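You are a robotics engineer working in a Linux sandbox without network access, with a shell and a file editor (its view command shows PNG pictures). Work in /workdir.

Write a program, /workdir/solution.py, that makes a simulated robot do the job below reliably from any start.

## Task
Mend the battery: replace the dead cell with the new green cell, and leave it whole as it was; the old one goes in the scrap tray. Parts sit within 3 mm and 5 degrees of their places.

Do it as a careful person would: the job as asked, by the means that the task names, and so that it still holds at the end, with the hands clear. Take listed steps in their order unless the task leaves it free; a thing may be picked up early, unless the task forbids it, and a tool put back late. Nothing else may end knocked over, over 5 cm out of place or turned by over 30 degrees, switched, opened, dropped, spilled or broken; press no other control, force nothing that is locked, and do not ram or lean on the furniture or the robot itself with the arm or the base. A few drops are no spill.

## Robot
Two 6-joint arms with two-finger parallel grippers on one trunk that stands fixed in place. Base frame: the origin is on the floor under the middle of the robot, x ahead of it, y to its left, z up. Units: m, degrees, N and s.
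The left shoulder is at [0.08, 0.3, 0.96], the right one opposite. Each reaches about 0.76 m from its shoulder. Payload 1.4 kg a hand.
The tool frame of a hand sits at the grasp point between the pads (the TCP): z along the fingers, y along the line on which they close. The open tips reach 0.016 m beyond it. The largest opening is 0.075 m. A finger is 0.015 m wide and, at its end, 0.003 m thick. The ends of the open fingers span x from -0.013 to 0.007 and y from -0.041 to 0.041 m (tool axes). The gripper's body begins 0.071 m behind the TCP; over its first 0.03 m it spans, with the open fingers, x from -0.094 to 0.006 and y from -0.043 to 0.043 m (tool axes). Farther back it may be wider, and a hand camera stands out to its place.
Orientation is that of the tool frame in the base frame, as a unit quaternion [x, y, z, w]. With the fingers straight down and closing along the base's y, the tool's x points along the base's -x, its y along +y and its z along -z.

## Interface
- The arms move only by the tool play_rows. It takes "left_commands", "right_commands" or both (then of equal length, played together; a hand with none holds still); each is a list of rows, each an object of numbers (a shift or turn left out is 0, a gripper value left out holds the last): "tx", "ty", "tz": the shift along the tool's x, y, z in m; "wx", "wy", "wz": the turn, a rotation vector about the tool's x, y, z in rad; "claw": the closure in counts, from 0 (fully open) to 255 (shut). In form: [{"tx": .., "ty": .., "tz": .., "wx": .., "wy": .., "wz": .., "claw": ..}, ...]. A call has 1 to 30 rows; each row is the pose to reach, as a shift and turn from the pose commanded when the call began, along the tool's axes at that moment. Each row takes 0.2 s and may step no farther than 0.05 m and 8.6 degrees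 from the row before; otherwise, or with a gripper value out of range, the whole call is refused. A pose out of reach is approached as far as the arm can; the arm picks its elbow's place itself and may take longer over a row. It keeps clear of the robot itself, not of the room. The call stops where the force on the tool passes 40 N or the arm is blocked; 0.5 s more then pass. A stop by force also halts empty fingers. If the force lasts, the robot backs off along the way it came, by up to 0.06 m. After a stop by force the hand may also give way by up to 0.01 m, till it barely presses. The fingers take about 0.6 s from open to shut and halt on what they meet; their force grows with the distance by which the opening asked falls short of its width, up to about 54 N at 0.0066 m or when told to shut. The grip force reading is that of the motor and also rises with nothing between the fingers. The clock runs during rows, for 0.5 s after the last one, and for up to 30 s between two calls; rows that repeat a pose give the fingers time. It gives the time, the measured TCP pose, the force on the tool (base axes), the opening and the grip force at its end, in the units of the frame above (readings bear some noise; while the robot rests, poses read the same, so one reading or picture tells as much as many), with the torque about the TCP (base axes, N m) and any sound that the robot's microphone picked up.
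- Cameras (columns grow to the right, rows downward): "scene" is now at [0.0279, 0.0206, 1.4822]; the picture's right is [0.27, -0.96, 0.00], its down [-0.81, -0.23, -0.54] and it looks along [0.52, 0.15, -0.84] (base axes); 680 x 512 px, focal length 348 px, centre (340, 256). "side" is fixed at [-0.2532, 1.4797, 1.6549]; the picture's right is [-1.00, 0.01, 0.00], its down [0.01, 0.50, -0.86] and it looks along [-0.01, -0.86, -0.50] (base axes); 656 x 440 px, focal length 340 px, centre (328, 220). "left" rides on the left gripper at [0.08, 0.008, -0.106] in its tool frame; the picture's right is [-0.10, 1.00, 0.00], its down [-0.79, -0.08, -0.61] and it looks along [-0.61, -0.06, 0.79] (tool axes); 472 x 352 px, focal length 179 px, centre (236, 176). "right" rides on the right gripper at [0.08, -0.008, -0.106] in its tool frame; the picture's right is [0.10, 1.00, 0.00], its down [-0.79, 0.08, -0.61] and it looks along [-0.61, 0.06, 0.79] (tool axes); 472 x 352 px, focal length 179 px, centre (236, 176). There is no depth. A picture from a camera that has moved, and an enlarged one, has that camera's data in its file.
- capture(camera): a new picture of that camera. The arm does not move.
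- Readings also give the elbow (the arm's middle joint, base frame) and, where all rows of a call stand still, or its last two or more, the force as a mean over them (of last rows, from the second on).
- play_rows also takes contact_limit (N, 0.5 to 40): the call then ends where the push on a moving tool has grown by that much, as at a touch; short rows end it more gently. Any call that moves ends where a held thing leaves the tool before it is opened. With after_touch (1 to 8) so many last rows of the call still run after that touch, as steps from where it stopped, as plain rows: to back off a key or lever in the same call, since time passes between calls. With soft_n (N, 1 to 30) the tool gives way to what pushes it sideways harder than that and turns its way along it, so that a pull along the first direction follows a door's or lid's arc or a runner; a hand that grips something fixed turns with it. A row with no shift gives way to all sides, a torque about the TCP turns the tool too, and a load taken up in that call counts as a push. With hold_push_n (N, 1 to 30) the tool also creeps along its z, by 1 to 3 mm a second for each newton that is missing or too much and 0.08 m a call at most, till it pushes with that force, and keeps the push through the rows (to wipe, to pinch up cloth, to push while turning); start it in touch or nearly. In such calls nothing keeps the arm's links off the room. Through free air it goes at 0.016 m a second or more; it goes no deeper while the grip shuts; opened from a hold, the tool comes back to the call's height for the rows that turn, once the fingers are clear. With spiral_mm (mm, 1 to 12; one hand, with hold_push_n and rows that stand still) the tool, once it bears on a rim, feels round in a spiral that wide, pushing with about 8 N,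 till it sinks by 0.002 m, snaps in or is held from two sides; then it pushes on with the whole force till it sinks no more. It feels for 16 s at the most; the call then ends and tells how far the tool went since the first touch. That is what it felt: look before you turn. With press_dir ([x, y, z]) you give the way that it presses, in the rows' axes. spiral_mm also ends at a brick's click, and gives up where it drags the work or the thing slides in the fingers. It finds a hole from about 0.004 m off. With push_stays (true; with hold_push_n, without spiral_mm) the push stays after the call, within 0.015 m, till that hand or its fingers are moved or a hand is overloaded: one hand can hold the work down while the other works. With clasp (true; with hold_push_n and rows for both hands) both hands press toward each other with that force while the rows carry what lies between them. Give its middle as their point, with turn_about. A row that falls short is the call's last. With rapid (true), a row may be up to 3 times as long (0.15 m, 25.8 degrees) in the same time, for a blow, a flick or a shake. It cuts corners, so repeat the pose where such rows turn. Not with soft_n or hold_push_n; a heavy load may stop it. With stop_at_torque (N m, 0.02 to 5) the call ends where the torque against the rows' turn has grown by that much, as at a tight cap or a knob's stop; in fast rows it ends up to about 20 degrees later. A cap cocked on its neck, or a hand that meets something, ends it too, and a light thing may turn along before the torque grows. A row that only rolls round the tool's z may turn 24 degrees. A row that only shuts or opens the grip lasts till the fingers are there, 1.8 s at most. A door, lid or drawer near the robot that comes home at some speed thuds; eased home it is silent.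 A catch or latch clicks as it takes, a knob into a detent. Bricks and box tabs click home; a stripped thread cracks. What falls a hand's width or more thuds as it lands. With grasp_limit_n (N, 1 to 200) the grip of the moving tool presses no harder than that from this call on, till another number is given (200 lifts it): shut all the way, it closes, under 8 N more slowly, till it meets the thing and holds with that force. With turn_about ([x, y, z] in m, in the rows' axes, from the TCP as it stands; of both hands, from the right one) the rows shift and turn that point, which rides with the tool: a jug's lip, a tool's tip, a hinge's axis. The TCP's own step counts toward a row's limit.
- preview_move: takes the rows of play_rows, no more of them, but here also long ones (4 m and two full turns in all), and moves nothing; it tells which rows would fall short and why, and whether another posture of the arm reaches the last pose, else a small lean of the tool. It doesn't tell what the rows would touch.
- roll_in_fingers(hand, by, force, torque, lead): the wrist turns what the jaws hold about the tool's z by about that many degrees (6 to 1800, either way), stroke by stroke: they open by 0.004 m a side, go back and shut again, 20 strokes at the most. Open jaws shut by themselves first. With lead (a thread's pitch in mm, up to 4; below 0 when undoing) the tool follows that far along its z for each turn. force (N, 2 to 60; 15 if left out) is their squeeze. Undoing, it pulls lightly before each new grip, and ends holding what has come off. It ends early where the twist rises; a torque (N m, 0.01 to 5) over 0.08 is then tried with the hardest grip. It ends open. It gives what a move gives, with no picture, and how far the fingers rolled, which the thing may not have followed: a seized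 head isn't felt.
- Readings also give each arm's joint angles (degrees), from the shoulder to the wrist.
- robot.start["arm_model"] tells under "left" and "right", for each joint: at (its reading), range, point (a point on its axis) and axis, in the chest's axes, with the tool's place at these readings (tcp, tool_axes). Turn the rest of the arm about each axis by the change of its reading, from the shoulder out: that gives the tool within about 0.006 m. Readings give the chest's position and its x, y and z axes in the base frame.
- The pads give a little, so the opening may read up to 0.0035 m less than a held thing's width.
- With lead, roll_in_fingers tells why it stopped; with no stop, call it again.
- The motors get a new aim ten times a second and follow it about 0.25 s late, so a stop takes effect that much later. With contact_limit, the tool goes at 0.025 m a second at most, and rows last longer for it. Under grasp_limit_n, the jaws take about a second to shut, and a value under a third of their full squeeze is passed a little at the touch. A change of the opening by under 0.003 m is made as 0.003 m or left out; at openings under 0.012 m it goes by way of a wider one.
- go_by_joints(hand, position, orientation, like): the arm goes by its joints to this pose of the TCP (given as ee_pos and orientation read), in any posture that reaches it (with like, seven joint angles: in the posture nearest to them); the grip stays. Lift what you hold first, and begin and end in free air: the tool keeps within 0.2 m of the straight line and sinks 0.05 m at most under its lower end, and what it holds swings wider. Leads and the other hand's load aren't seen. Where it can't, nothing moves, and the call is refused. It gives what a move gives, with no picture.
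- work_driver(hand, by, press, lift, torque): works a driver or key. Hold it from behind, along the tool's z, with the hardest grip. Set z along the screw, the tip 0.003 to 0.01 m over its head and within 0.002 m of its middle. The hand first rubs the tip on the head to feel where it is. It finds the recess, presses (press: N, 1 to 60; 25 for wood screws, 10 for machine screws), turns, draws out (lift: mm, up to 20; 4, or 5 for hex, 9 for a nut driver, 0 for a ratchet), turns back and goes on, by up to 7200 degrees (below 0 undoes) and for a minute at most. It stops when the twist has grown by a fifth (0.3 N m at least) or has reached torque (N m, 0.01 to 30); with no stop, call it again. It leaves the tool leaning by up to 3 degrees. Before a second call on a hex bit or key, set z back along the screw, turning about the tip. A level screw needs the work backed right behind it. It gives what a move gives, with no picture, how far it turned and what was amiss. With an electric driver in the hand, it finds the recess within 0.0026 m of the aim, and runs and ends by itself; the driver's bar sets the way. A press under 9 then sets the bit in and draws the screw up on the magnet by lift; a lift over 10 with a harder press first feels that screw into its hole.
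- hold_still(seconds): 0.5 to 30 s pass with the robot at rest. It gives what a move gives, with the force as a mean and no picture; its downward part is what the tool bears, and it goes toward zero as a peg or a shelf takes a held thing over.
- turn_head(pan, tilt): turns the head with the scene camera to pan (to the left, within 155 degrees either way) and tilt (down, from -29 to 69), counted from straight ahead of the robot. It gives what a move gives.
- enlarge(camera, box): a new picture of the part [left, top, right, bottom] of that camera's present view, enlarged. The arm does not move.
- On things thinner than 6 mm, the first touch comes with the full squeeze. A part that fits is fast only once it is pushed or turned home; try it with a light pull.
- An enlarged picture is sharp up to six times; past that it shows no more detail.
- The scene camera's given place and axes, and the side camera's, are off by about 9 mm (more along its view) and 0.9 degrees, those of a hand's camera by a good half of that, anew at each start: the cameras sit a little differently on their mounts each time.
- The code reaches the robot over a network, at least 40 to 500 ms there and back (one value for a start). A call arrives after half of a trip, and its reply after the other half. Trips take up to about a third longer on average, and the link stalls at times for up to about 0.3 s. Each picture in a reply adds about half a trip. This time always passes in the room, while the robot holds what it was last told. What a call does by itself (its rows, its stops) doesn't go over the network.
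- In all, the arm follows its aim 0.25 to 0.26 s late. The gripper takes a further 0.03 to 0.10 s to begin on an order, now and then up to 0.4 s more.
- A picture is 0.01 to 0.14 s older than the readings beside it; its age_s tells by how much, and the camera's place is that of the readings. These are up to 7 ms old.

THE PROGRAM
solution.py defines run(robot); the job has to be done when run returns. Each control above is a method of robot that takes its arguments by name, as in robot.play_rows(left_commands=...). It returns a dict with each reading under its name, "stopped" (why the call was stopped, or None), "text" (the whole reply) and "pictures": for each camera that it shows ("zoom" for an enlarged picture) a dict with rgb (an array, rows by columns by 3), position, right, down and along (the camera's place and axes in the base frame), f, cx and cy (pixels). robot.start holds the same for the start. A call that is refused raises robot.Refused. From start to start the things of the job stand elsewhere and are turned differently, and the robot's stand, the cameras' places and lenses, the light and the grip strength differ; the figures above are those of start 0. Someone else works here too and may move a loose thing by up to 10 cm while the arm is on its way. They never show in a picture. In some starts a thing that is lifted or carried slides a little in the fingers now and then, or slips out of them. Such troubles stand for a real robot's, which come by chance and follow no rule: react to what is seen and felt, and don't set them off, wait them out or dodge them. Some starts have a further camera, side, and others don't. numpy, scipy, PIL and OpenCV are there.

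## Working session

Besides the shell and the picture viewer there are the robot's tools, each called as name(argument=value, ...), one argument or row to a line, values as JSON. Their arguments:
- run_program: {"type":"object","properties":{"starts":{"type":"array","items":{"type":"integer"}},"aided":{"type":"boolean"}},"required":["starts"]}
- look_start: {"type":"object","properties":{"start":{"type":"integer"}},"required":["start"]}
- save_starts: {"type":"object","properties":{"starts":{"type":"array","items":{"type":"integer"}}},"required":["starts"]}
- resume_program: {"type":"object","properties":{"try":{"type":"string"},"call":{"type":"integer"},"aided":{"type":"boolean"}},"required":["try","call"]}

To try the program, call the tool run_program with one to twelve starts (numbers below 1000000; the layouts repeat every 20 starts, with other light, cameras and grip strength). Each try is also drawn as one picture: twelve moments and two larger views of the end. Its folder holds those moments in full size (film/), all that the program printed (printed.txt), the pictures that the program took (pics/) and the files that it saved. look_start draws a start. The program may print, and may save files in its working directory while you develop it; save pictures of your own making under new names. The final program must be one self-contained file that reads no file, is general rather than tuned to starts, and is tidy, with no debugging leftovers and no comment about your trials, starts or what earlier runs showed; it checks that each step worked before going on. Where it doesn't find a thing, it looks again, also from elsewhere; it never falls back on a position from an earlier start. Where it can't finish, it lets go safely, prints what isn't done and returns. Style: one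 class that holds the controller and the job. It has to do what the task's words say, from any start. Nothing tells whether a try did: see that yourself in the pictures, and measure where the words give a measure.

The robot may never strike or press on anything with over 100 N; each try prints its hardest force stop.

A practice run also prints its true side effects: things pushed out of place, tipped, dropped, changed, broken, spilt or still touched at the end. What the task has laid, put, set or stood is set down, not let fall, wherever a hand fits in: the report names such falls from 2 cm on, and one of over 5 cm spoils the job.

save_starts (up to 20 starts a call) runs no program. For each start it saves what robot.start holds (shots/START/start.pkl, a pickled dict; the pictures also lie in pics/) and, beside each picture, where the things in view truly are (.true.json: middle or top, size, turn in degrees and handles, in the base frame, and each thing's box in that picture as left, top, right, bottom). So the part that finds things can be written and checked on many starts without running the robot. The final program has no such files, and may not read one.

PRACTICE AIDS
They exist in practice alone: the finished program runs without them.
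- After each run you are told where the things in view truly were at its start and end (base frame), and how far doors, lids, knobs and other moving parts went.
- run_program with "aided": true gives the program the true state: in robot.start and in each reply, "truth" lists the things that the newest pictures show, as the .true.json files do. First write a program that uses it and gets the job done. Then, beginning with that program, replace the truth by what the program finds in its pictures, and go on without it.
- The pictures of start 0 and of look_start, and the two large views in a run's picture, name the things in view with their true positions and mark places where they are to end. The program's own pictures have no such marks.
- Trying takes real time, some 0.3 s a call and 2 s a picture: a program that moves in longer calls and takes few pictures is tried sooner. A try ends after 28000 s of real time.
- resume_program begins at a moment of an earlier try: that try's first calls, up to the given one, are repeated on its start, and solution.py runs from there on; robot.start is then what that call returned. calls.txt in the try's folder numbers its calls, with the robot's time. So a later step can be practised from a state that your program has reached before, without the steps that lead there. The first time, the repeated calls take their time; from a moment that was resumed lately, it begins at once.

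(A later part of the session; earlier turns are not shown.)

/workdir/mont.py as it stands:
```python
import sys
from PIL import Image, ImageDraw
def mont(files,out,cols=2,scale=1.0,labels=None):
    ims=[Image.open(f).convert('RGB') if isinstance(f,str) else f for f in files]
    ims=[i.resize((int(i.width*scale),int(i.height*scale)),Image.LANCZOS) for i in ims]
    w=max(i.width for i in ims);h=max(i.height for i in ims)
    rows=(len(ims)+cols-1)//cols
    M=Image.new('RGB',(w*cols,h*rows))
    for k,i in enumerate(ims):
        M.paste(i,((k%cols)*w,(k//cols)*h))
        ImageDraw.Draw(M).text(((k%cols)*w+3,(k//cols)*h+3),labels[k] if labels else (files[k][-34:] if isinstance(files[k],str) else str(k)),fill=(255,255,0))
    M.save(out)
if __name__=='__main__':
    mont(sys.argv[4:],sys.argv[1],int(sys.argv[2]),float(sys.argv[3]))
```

run_program(
  starts=[7,14,17,5],
)

```text
start 7: the program ran to its end; ended at 354 s after 265 calls; force stops 0; side effects: none; picture: runs/020_start7/film.png
truly, at the start (base frame, m): battery shell middle [0.528, 0.181, 0.755], turned -56.0 degrees; green cell middle [0.49, 0.105, 0.749], turned -52.0 degrees; black battery cover middle [0.519, 0.193, 0.766], turned -56.0 degrees; scrap tray top [0.593, -0.107, 0.744], turned -45.0 degrees; red controller card middle [0.259, 0.396, 0.786], turned -45.0 degrees; cradle middle [0.299, 0.193, 0.747], turned -45.0 degrees; white dust filter middle [0.218, 0.437, 0.79], turned -45.0 degrees; blue bumper middle [0.177, 0.298, 0.747], turned -45.0 degrees; fan rack middle [0.218, 0.437, 0.75], turned -45.0 degrees; red bumper middle [0.144, 0.331, 0.747], turned -45.0 degrees; case fan middle [0.18, 0.475, 0.781], turned -45.0 degrees; yellow bumper middle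 [0.112, 0.363, 0.747], turned -45.0 degrees; leaflet middle [0.708, 0.28, 0.873], turned -41.0 degrees; green bumper middle [0.079, 0.396, 0.747], turned -45.0 degrees; scrap tray middle [0.593, -0.107, 0.752], turned -45.0 degrees
truly, at the end (base frame, m): battery shell middle [0.521, 0.176, 0.755], turned -56.0 degrees; black battery cover middle [0.513, 0.189, 0.766], turned -56.0 degrees; dead cell middle [0.594, -0.11, 0.753], turned -30.0 degrees; scrap tray top [0.593, -0.107, 0.744], turned -45.0 degrees; red controller card middle [0.259, 0.396, 0.786], turned -45.0 degrees; white dust filter middle [0.218, 0.437, 0.79], turned -45.0 degrees; case fan middle [0.18, 0.475, 0.781], turned -45.0 degrees; fan rack middle [0.218, 0.437, 0.75], turned -45.0 degrees; red bumper middle [0.144, 0.331, 0.747], turned -45.0 degrees; yellow bumper middle [0.112, 0.363, 0.747], turned -45.0 degrees; blue bumper middle [0.177, 0.298, 0.747], turned -45.0 degrees; green bumper middle [0.079, 0.396, 0.747], turned -45.0 degrees; drive store base middle [0.03, 0.596, 0.814], turned -45.0 degrees; cradle middle [0.299, 0.193, 0.747], turned -45.0 degrees; top bar middle [0.108, 0.674, 0.753], turned -45.0 degrees; leaflet middle [0.245, 0.811, 0.873], turned -45.0 degrees
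The battery is mended, and the dead cell is in the scrap tray.

start 14: the program ran to its end; ended at 280 s after 108 calls; force stops 0; side effects: none; picture: runs/020_start14/film.png
truly, at the start (base frame, m): battery shell middle [0.39, 0.313, 0.755], turned -32.0 degrees; green cell middle [0.202, 0.307, 0.749], turned -138.0 degrees; black battery cover middle [0.378, 0.321, 0.766], turned -32.0 degrees; scrap tray top [0.538, 0.153, 0.744], turned -133.0 degrees; red controller card middle [0.224, 0.431, 0.786], turned -45.0 degrees; white dust filter middle [0.182, 0.472, 0.79], turned -45.0 degrees; blue bumper middle [0.141, 0.334, 0.747], turned -45.0 degrees; red bumper middle [0.109, 0.366, 0.747], turned -45.0 degrees; fan rack middle [0.182, 0.472, 0.75], turned -45.0 degrees; cradle middle [0.264, 0.228, 0.747], turned -45.0 degrees; case fan middle [0.144, 0.511, 0.781], turned -45.0 degrees; yellow bumper middle [0.076, 0.399, 0.747], turned -45.0 degrees; green bumper middle [0.044, 0.431, 0.747], turned -45.0 degrees; black knurled nut middle [-0.018, 0.476, 0.748], turned -45.0 degrees; scrap tray middle [0.538, 0.153, 0.752], turned -133.0 degrees; drive store base middle [-0.005, 0.631, 0.814], turned -45.0 degrees
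truly, at the end (base frame, m): battery shell middle [0.39, 0.313, 0.755], turned -32.0 degrees; green cell middle [0.202, 0.307, 0.749], turned -138.0 degrees; black battery cover middle [0.378, 0.321, 0.766], turned -32.0 degrees; scrap tray top [0.538, 0.153, 0.744], turned -133.0 degrees; red controller card middle [0.224, 0.431, 0.786], turned -45.0 degrees; white dust filter middle [0.182, 0.472, 0.79], turned -45.0 degrees; case fan middle [0.144, 0.511, 0.781], turned -45.0 degrees; fan rack middle [0.182, 0.472, 0.75], turned -45.0 degrees; red bumper middle [0.109, 0.366, 0.747], turned -45.0 degrees; yellow bumper middle [0.076, 0.399, 0.747], turned -45.0 degrees; green bumper middle [0.044, 0.431, 0.747], turned -45.0 degrees; cradle middle [0.264, 0.228, 0.747], turned -45.0 degrees; black knurled nut middle [-0.018, 0.476, 0.748], turned -45.0 degrees; drive store base middle [-0.005, 0.631, 0.814], turned -45.0 degrees; top bar middle [0.073, 0.709, 0.753], turned -45.0 degrees; leaflet middle [0.21, 0.846, 0.873], turned -45.0 degrees
Trouble: the new cell is not where it should be
Trouble: the new cell is not where it should be
Trouble: the new cell is not where it should be
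Trouble: the new cell is not where it should be
Trouble: the new cell is not where it should be
Trouble: the new cell is not where it should be
Trouble: the new cell is not where it should be
Not done: getting at the new cell; taking the cover off; taking the clamp strip off; putting the dead cell in the scrap tray; putting the new cell in; fitting the clamp strip; fitting the cover; putting the battery back in its place; the last check

start 17: the program ran to its end; ended at 232 s after 172 calls; force stops 1, the hardest at 40 N; side effects: none; picture: runs/020_start17/film.png
truly, at the start (base frame, m): battery shell middle [0.564, 0.261, 0.755], turned -77.0 degrees; green cell middle [0.423, 0.409, 0.749], turned -110.0 degrees; black battery cover middle [0.56, 0.275, 0.766], turned -77.0 degrees; scrap tray top [0.628, -0.001, 0.744], turned -45.0 degrees; cradle middle [0.334, 0.299, 0.747], turned -45.0 degrees; blue bumper middle [0.212, 0.404, 0.747], turned -45.0 degrees; red bumper middle [0.18, 0.437, 0.747], turned -45.0 degrees; red controller card middle [0.294, 0.502, 0.786], turned -45.0 degrees; yellow bumper middle [0.147, 0.47, 0.747], turned -45.0 degrees; white dust filter middle [0.253, 0.543, 0.79], turned -45.0 degrees; green bumper middle [0.115, 0.502, 0.747], turned -45.0 degrees; fan rack middle [0.253, 0.543, 0.75], turned -45.0 degrees; case fan middle [0.215, 0.581, 0.781], turned -45.0 degrees; scrap tray middle [0.628, -0.001, 0.752], turned -45.0 degrees
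truly, at the end (base frame, m): battery shell middle [0.545, 0.222, 0.755], turned -95.0 degrees; green cell middle [0.547, 0.307, 0.757], turned -95.0 degrees; green cell middle [0.507, 0.291, 0.749], turned -102.0 degrees; green cell middle [0.535, 0.167, 0.757], turned -95.0 degrees; white clamp strip middle [0.502, 0.44, 0.746], turned -29.0 degrees; black battery cover middle [0.456, 0.279, 0.758], turned -105.0 degrees; dead cell middle [0.629, -0.005, 0.753], turned -30.0 degrees; scrap tray top [0.628, -0.001, 0.744], turned -45.0 degrees; red controller card middle [0.294, 0.502, 0.786], turned -45.0 degrees; white dust filter middle [0.253, 0.543, 0.79], turned -45.0 degrees; red bumper middle [0.18, 0.437, 0.747], turned -45.0 degrees; blue bumper middle [0.212, 0.404, 0.747], turned -45.0 degrees; yellow bumper middle [0.147, 0.47, 0.747], turned -45.0 degrees; case fan middle [0.215, 0.581, 0.781], turned -45.0 degrees; fan rack middle [0.253, 0.543, 0.75], turned -45.0 degrees; green bumper middle [0.115, 0.502, 0.747], turned -45.0 degrees
Trouble: the left arm was stopped: stopped in row 3 (right hand): the force on the tool passed its limit at 40 N (the readings are from after the stop); the commanded pose is now the measured one
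Trouble: the new cell slipped out of the fingers
Trouble: there is no room to move the new cell
Trouble: there is no room to move the new cell
Trouble: there is no room to move the new cell
Trouble: there is no room to move the new cell
Trouble: there is no room to move the new cell
Trouble: there is no room to move the new cell
Not done: putting the new cell in; fitting the clamp strip; fitting the cover; putting the battery back in its place; the last check

start 5: the program ran to its end; ended at 436 s after 300 calls; force stops 0; side effects: none; picture: runs/020_start5/film.png
truly, at the start (base frame, m): battery shell middle [0.492, 0.226, 0.755], turned -51.0 degrees; green cell middle [0.34, 0.167, 0.753], turned -140.0 degrees; black battery cover middle [0.483, 0.237, 0.766], turned -51.0 degrees; scrap tray top [0.647, 0.059, 0.744], turned -165.0 degrees; red controller card middle [0.365, 0.361, 0.786], turned -45.0 degrees; white dust filter middle [0.324, 0.402, 0.79], turned -45.0 degrees; case fan middle [0.286, 0.44, 0.781], turned -45.0 degrees; blue bumper middle [0.283, 0.263, 0.747], turned -45.0 degrees; fan rack middle [0.324, 0.402, 0.75], turned -45.0 degrees; red bumper middle [0.25, 0.296, 0.747], turned -45.0 degrees; yellow bumper middle [0.218, 0.328, 0.747], turned -45.0 degrees; green bumper middle [0.185, 0.361, 0.747], turned -45.0 degrees; cradle middle [0.385, 0.188, 0.747], turned -57.0 degrees; drive store base middle [0.136, 0.561, 0.814], turned -45.0 degrees; leaflet middle [0.677, 0.331, 0.873], turned -46.0 degrees; top bar middle [0.214, 0.639, 0.753], turned -45.0 degrees
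truly, at the end (base frame, m): battery shell middle [0.497, 0.225, 0.755], turned -51.0 degrees; green cell middle [0.483, 0.234, 0.757], turned -51.0 degrees; black battery cover middle [0.487, 0.237, 0.766], turned -51.0 degrees; dead cell middle [0.649, 0.058, 0.753], turned -15.0 degrees; scrap tray top [0.647, 0.059, 0.744], turned -165.0 degrees; case fan middle [0.286, 0.44, 0.781], turned -45.0 degrees; white dust filter middle [0.324, 0.402, 0.79], turned -45.0 degrees; green bumper middle [0.185, 0.361, 0.747], turned -45.0 degrees; red controller card middle [0.365, 0.361, 0.786], turned -45.0 degrees; yellow bumper middle [0.218, 0.328, 0.747], turned -45.0 degrees; fan rack middle [0.324, 0.402, 0.75], turned -45.0 degrees; drive store base middle [0.136, 0.561, 0.814], turned -45.0 degrees; red bumper middle [0.25, 0.296, 0.747], turned -45.0 degrees; blue bumper middle [0.283, 0.263, 0.747], turned -45.0 degrees; top bar middle [0.214, 0.639, 0.753], turned -45.0 degrees; green banded hard disk middle [0.029, 0.711, 0.796], turned -45.0 degrees
Trouble: the battery is not where it should be
Trouble: the battery is not where it should be
The battery is mended, and the dead cell is in the scrap tray.
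```

```bash
cd /workdir; grep -v "play " runs/020_start14/log.txt | cut -c1-200 | sed -n 12,50p; echo; grep -n "put_in new" runs/020_start17/log.txt | head -1; awk '/put_in new/{f=1} f' runs/020_start17/log.txt | cut -c1-230 | head -60
```

```text
[24 18.8]   fit8 r12 new cell:0.68(69/96,21/48)
[25 18.8]   fit9 r12 new cell:0.52(60/98,10/39)
[26 18.8]   fit10 r12 new cell:0.36(15/57,6/40)
[27 18.8]   fit11 r12 new cell:0.16(29/145,1/69)
[30 18.8] == step done True
[30 18.8]    state [('battery', [383.4, 320.4, 740.0], -32.5), ('new cell', [207.5, 308.4, 748.6], -138.5), ('scrap tray', [543.7, 152.7, 740.0], 46.4)]
[30 18.8] plan new cell left lean 7 flip -> [350.  162.  749.2] -135 tilt 0 True 32.7s
[30 18.8] clasp new cell
[36 57.9]   fit12 r4 new cell:0.58(84/144,33/72)
[36 57.9]   fit13 r12 new cell:0.58(84/144,33/72)
[40 59.6]   fit14 r4 new cell:0.44(71/162,25/88)
[40 59.6]   fit15 r12 new cell:0.44(71/164,25/90)
[40 59.6]    MISSING ['new cell']
[40 59.6] FAIL in clasp the new cell is not where it should be
[40 59.6] RECOVER
[41 61.8] find new cell
[43 61.8]   fit16 r12 new cell:0.47(47/100,14/50)
[44 61.8]   fit17 r12 new cell:0.52(51/109,22/74)
[45 61.8]   fit18 r12 new cell:0.20(13/90,7/46)
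[46 61.8]   fit19 r12 new cell:0.49(46/95,16/49)
[50 61.8]   fit20 r12 new cell:0.95(196/205,122/128)
[50 61.8]    state [('battery', [383.1, 319.9, 740.0], -32.3), ('new cell', [207.4, 306.3, 748.8], -137.8), ('scrap tray', [544.1, 152.7, 740.0], 46.6)]
[50 61.8] plan new cell left lean 7 flip -> [350.  162.  749.2] -135 tilt 0 True 33.0s
[50 61.8] clasp new cell
[55 95.6]   fit21 r4 new cell:0.59(80/134,30/65)
[55 95.6]   fit22 r12 new cell:0.60(81/135,30/65)
[59 97.4]   fit23 r4 new cell:0.37(58/159,18/86)
[59 97.4]   fit24 r12 new cell:0.37(58/159,18/86)
[59 97.4]    MISSING ['new cell']
[59 97.4] FAIL in clasp the new cell is not where it should be
[59 97.4] RECOVER
[60 99.5] find new cell
[62 99.5]   fit25 r12 new cell:0.49(46/93,14/44)
[63 99.5]   fit26 r12 new cell:0.54(48/98,22/65)
[64 99.5]   fit27 r12 new cell:0.07(4/142,0/69)
[65 99.5]   fit28 r12 new cell:0.47(49/113,21/70)
[65 99.5]    state [('battery', [382.9, 319.0, 740.0], -32.3), ('new cell', [217.3, 315.5, 748.1], 40.6), ('scrap tray', [543.9, 151.9, 740.0], 46.6)]
[65 99.5] plan new cell left lean -14  -> [366.  178.  749.2] 45 tilt 0 True 36.4s
[65 99.5] clasp new cell

194:[176 199.5] put_in new cell
[176 199.5] put_in new cell
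[176 199.5] plan new cell left lean -20 flip -> [547.2 225.9 757.3] -95 tilt 0 True 0.7s
[176 199.5] clasp new cell
[177 201.9]        play left 2 [] p [631.3  -8.4 820.1] F [0.1, -0.4, -1.0] w 0.0318
[178 206.8]        play left 21 [] p [429.1 402.6 823. ] F [-0.6, -0.1, 0.0] w 0.0318
[181 206.8]   fit56 r4 new cell:0.81(163/200,69/96)
[181 206.8]   fit57 r12 new cell:0.80(163/201,69/97)
[182 208.5]        play left 2 [] p [426.2 399.7 781.9] F [0.0, 0.0, 2.2] w 0.0318
[185 208.5]   fit58 r4 new cell:0.83(146/175,66/90)
[185 208.5]   fit59 r12 new cell:0.83(146/175,65/89)
[186 210.5]        play left 3 [] p [427.4 400.  759.9] F [0.2, -0.4, 0.9] w 0.0318
[187 211.7]        play left 2 [] p [427.8 400.6 759.4] F [0.1, -0.3, 3.2] w 0.0168
[188 214.0]        play left 8 [] p [426.5 399.8 778.5] F [0.7, 1.3, -2.1] w 0.0168
[191 214.0]   fit60 r4 battery:0.29(91/201,7/97) cover:0.63(149/181,13/35) clamp strip:0.90(51/57,9/9) dead cell:0.71(34/49,15/25) new cell:0.90(98/108,52/61) scrap tray:0.81(46/56,26/26)
[191 214.0]   fit61 r12 battery:0.74(149/198,57/94) cover:0.80(160/181,21/31) clamp strip:0.90(49/54,8/8) dead cell:0.72(35/49,15/25) new cell:0.90(98/108,52/61) scrap tray:0.81(46/56,26/26)
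[191 214.0]      in hand new cell [ 1.1 -0.2  1. ] [ 0.01 -0.23  0.54]
[191 214.0] plan new cell left lean -20 flip -> [547.2 225.9 757.3] -95 tilt 0 True 0.3s
[192 216.8]        play left 2 [] p [427.  398.8 818.6] F [0.3, 0.3, -1.5] w 0.0168
[193 216.8]    !! stopped in row 10 (left hand): the held thing left the tool; the commanded pose is now the measured one None
[193 219.9]        play left 11 [] p [525.3 257.5 820.6] F [-2.6, 0.5, -0.2] w 0.0
[193 219.9] FAIL in travel the new cell slipped out of the fingers
[193 219.9] FAIL in put_in the new cell slipped out of the fingers
[193 219.9] RECOVER
[194 221.2]        play left 2 [] p [524.6 257.9 819.2] F [-0.5, 0.2, 0.2] w 0.0318
[195 223.0]        play left 6 [] p [523.7 257.7 871.6] F [0.1, -0.8, -1.0] w 0.0318
[195 223.0] find new cell
[198 223.0]   fit62 r12 battery:0.55(382/654,125/309)
[198 223.0]   fit63 r12 battery:0.51(388/727,137/362)
[198 223.0]   fit64 r12 battery:0.52(346/606,95/265)
[200 223.0]   fit65 r12 new cell:0.85(84/105,59/80)
[201 223.0]   fit66 r12 new cell:0.06(0/111,0/57)
[201 223.0]    state [('battery', [551.7, 230.4, 740.1], -95.0), ('cover', [460.6, 273.5, 739.9], -105.2), ('clamp strip', [509.4, 435.0, 740.0], -29.4), ('dead cell', [633.0, -13.2, 752.7], -30.4), ('new cell', [512.2, 285.7, 749
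[201 223.0] put_in new cell
[201 223.0] FAIL in put_in there is no room to move the new cell
[201 223.0] RECOVER
[201 223.0]    state [('battery', [551.7, 230.4, 740.1], -95.0), ('cover', [460.6, 273.5, 739.9], -105.2), ('clamp strip', [509.4, 435.0, 740.0], -29.4), ('dead cell', [633.0, -13.2, 752.7], -30.4), ('new cell', [512.2, 285.7, 749
[201 223.0] put_in new cell
[201 223.0] FAIL in put_in there is no room to move the new cell
[201 223.0] RECOVER
[201 223.0]    state [('battery', [551.7, 230.4, 740.1], -95.0), ('cover', [460.6, 273.5, 739.9], -105.2), ('clamp strip', [509.4, 435.0, 740.0], -29.4), ('dead cell', [633.0, -13.2, 752.7], -30.4), ('new cell', [512.2, 285.7, 749
[201 223.0] put_in new cell
[201 223.0] FAIL in put_in there is no room to move the new cell
[201 223.0] RECOVER
[201 223.0]    state [('battery', [551.7, 230.4, 740.1], -95.0), ('cover', [460.6, 273.5, 739.9], -105.2), ('clamp strip', [509.4, 435.0, 740.0], -29.4), ('dead cell', [633.0, -13.2, 752.7], -30.4), ('new cell', [512.2, 285.7, 749
[201 223.0] put_in new cell
[201 223.0] FAIL in put_in there is no room to move the new cell
[201 223.0] RECOVER
[201 223.0]    state [('battery', [551.7, 230.4, 740.1], -95.0), ('cover', [460.6, 273.5, 739.9], -105.2), ('clamp strip', [509.4, 435.0, 740.0], -29.4), ('dead cell', [633.0, -13.2, 752.7], -30.4), ('new cell', [512.2, 285.7, 749
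[201 223.0] put_in new cell
[201 223.0] FAIL in put_in there is no room to move the new cell
[201 223.0] RECOVER
[201 223.0]    state [('battery', [551.7, 230.4, 740.1], -95.0), ('cover', [460.6, 273.5, 739.9], -105.2), ('clamp strip', [509.4, 435.0, 740.0], -29.4), ('dead cell', [633.0, -13.2, 752.7], -30.4), ('new cell', [512.2, 285.7, 749
[201 223.0] put_in new cell
[201 223.0] FAIL in put_in there is no room to move the new cell
[201 223.0] == step done False
[201 223.0]    state [('battery', [551.7, 230.4, 740.1], -95.0), ('cover', [460.6, 273.5, 739.9], -105.2), ('clamp strip', [509.4, 435.0, 740.0], -29.4), ('dead cell', [633.0, -13.2, 752.7], -30.4), ('new cell', [512.2, 285.7, 749
[202 232.1]        play left 23 [] p [221.8 441.6 972. ] F [2.2, 0.1, -0.1] w 0.0318
```

```bash
cd /workdir && grep -B9 -A22 "passed its limit" runs/020_start17/log.txt | cut -c1-200 | head -44;  python3 -c "
from mont import mont
r='runs/020_start14/'
mont([r+'fit014_0.jpg',r+'fit014_1.jpg',r+'fit014_2.jpg' if 0 else r+'fit012_1.jpg','runs/020_start17/fit065_0.jpg'],'v/a.png',2,1.0)"
```

```text
[79 79.6]   fit26 r4 battery:0.79(226/264,26/37)
[79 79.6]   fit27 r12 battery:0.79(226/263,26/37)
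[80 82.2]        play left 4 [] p [539.7 155.2 774.7] F [0.6, 0.0, 0.3] w 0.0749
[81 83.1]        play left 1 [] p [539.  154.7 772.4] F [0.7, 0.8, 0.5] w 0.0749
[82 84.8]        play left 2 [] p [539.5 154.6 772.3] F [2.1, -0.1, 2.6] w 0.0493
[83 86.1]        play right 3 [] p [524.1  71.4 782.5] F [-0.4, -1.0, 0.4] w 0.0
[84 87.1]        play right 1 [] p [523.4  69.2 777.5] F [-2.6, -1.8, 1.0] w 0.0
[85 89.3]        play right 8 ['hold_push_n', 'press_dir', 'push_stays'] p [522.3  71.4 772.1] F [-4.9, -8.8, 22.9] w 0.0
[86 91.8]        play left 8 [] p [541.8 159.9 777. ] F [5.7, 1.2, -8.0] w 0.0493
[87 91.8]    !! stopped in row 3 (right hand): the force on the tool passed its limit at 40 N (the readings are from after the stop); the commanded pose is now the measured one pop
[87 92.9]        play left 8 [] p [542.2 161.3 780.7] F [0.2, -0.4, 0.0] w 0.0493
[87 92.9] FAIL in pull_off the left arm was stopped: stopped in row 3 (right hand): the force on the tool passed its limit at 40 N (the readings are from after the stop); the commanded pose is now the
[87 92.9] RECOVER
[88 94.3]        play right 4 [] p [523.9  79.7 809.9] F [0.6, -0.3, -0.4] w 0.0
[89 95.4]        play left 2 [] p [542.  161.3 780.5] F [0.3, 1.4, 0.0] w 0.0493
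[90 96.8]        play left 4 [] p [541.7 161.8 816.6] F [-0.4, -0.3, -1.3] w 0.0493
[90 96.8]    state [('battery', [546.4, 212.5, 740.0], -97.1), ('cover', [548.1, 220.8, 794.1], -96.1), ('new cell', [429.9, 405.0, 747.1], -110.5), ('scrap tray', [633.6, -9.8, 740.0], -45.5)]
[90 96.8] plan cover left lean 30  -> [462. 274. 740.] -105 tilt 0 True 0.5s
[90 96.8] set_down cover
[91 98.3]        play left 1 [] p [542.  161.8 823.5] F [3.5, 0.0, -1.0] w 0.0493
[92 99.9]        play left 5 [] p [445.7 216.7 824.3] F [-1.1, -0.2, -0.9] w 0.0493
[93 100.9]        play left 2 [] p [447.6 217.4 788.7] F [-0.6, -0.1, -0.1] w 0.0493
[96 100.9]   fit28 r4 battery:0.36(127/242,6/42) cover:0.73(164/194,20/36) new cell:0.75(42/55,16/29) scrap tray:0.81(33/42,8/9)
[96 100.9]   fit29 r12 battery:0.72(182/237,27/42) cover:0.72(162/192,19/35) new cell:0.81(46/56,20/29) scrap tray:0.81(31/39,8/9)
[96 100.9]      in hand cover [-0.   0.3  1.2] [-0.09 -0.11 -0.28]
[97 103.8]        play left 3 [] p [448.8 217.7 772.3] F [0.2, -0.1, -0.2] w 0.0493
[98 105.0]        play left 3 [] p [447.9 218.2 763.6] F [-0.2, 0.2, 8.2] w 0.0493
[99 106.3]        play left 2 [] p [446.6 218.3 761.6] F [-0.5, -0.1, 1.0] w 0.0749
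[100 108.1]        play left 6 [] p [447.5 218.8 815.3] F [1.8, -0.4, -1.7] w 0.0749
[103 108.1]   fit30 r4 cover:0.82(244/282,49/67)
[103 108.1]   fit31 r12 cover:0.82(244/282,49/67)
[103 108.1] == step done True
[103 108.1]    state [('battery', [548.9, 221.9, 740.0], -95.8), ('cover', [461.3, 273.4, 740.0], -105.3), ('new cell', [430.1, 405.2, 746.7], -109.4), ('scrap tray', [635.7, -11.6, 740.0], -47.6)]
[103 108.1] bring_battery
```

View /workdir/v/a.png

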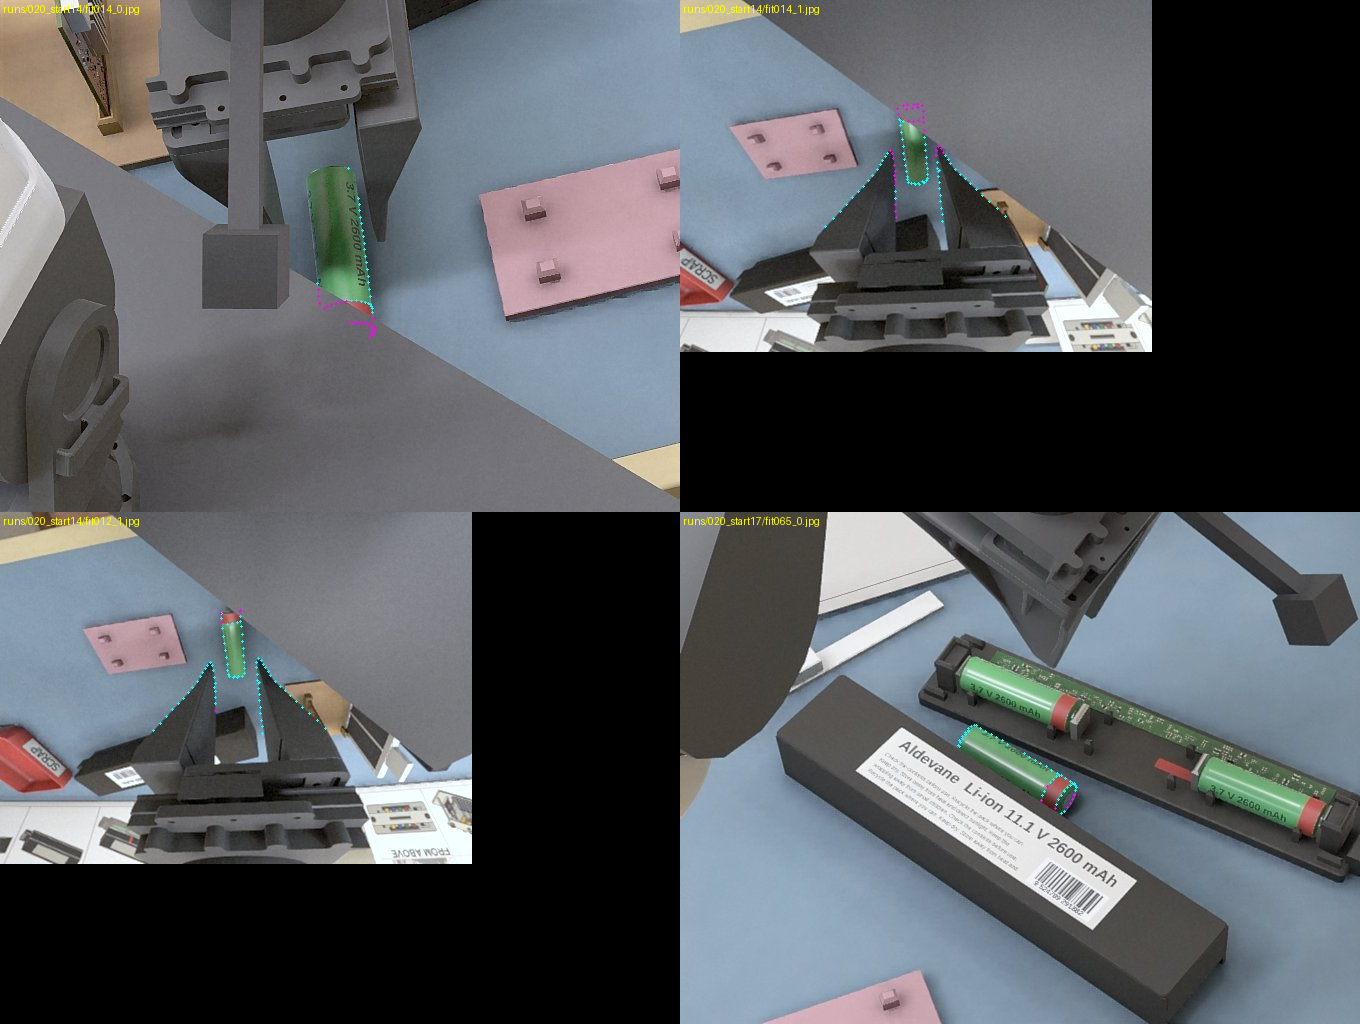

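```bash
cd /workdir && for s in 7 5 17; do echo == $s; grep -A5 "push_stays" runs/020_start$s/log.txt | cut -c1-130 | grep -v "fit\|--"; done; grep -B7 -A12 "MISSING" runs/020_start5/log.txt | cut -c1-220 | grep -v play
```

```text
== 7
[82 90.3]        play right 8 ['hold_push_n', 'press_dir', 'push_stays'] p [399.1  74.7 772.4] F [-5.1, -9.5, 20.9] w 0.0
[83 90.3]    !! None pop
[83 92.6]        play left 8 [] p [413.7 160.1 783.8] F [-0.3, 3.0, -2.5] w 0.0492
[84 94.1]        play right 4 [] p [399.   74.2 795.7] F [0.5, -0.5, -0.2] w 0.0
[85 97.6]        play right 14 [] p [ 241.6 -179.2  959. ] F [1.9, 0.3, -0.2] w 0.0
[86 98.8]        play left 3 [] p [412.3 157.5 815.3] F [-0.6, 1.0, -0.4] w 0.0492
[122 148.0]        play right 8 ['hold_push_n', 'press_dir', 'push_stays'] p [403.5  81.6 771.9] F [-6.9, -9.6, 21.9] w 0.0
[123 148.0]    !! None pop
[123 150.3]        play left 8 [] p [415.3 214.6 797.5] F [0.2, 0.2, -0.9] w 0.0126
[124 151.8]        play right 4 [] p [403.9  81.2 791.3] F [-0.3, -0.1, -1.9] w 0.0
[125 155.5]        play right 15 [] p [ 241.5 -176.9  962.7] F [1.1, 1.0, 0.6] w 0.0
[126 156.8]        play left 3 [] p [414.5 214.2 826.9] F [0.5, -0.2, -0.9] w 0.0126
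== 5
[93 112.8]        play right 8 ['hold_push_n', 'press_dir', 'push_stays'] p [537.8 -21.5 768.9] F [-1.5, -8.0, 22.8] w 0.0
[94 112.8]    !! None pop
[94 115.2]        play left 8 [] p [520.1  64.9 781.8] F [0.5, 0.0, -1.5] w 0.0492
[95 117.0]        play right 5 [] p [538.2 -20.6 785.4] F [0.5, 0.6, -0.6] w 0.0
[96 118.1]        play right 1 [] p [538.2 -20.7 793.6] F [-0.9, -0.2, -0.7] w 0.0
[97 122.0]        play right 15 [] p [ 240.3 -178.4  960. ] F [2.1, 0.4, 0.3] w 0.0
[137 175.7]        play right 8 ['hold_push_n', 'press_dir', 'push_stays'] p [540.5 -12.3 768.8] F [-1.7, -7.6, 22.2] w 0.0
[138 175.7]    !! None pop
[138 178.2]        play left 8 [] p [499.1 112.8 796.3] F [0.1, 0.1, -1.0] w 0.0129
[139 180.0]        play right 5 [] p [540.9 -11.5 786.8] F [-0.3, -0.1, -0.5] w 0.0
[140 181.1]        play right 1 [] p [540.5 -11.2 794.2] F [-0.5, 0.4, -0.4] w 0.0
[141 185.1]        play right 16 [] p [ 241.6 -179.2  960.2] F [2.1, 0.2, 0.4] w 0.0
== 17
[85 89.3]        play right 8 ['hold_push_n', 'press_dir', 'push_stays'] p [522.3  71.4 772.1] F [-4.9, -8.8, 22.9] w 0.0
[86 91.8]        play left 8 [] p [541.8 159.9 777. ] F [5.7, 1.2, -8.0] w 0.0493
[87 91.8]    !! stopped in row 3 (right hand): the force on the tool passed its limit at 40 N (the readings are from after the sto
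[87 92.9]        play left 8 [] p [542.2 161.3 780.7] F [0.2, -0.4, 0.0] w 0.0493
[87 92.9] FAIL in pull_off the left arm was stopped: stopped in row 3 (right hand): the force on the tool passed its limit at 40 N
[87 92.9] RECOVER
[124 135.4]        play right 8 ['hold_push_n', 'press_dir', 'push_stays'] p [527.3  79.4 772.3] F [-7.0, -9.8, 21.5] w 0.0
[125 135.4]    !! None pop
[125 137.8]        play left 8 [] p [542.8 212.6 797. ] F [0.7, -0.1, -1.4] w 0.0126
[126 139.2]        play right 4 [] p [528.1  79.9 788.1] F [3.2, 1.3, -2.2] w 0.0
[127 140.1]        play right 1 [] p [528.   80.5 797. ] F [-0.3, -0.6, -0.5] w 0.0
[128 144.2]        play right 17 [] p [ 240.1 -176.2  962.6] F [0.9, 0.7, -0.2] w 0.0
```

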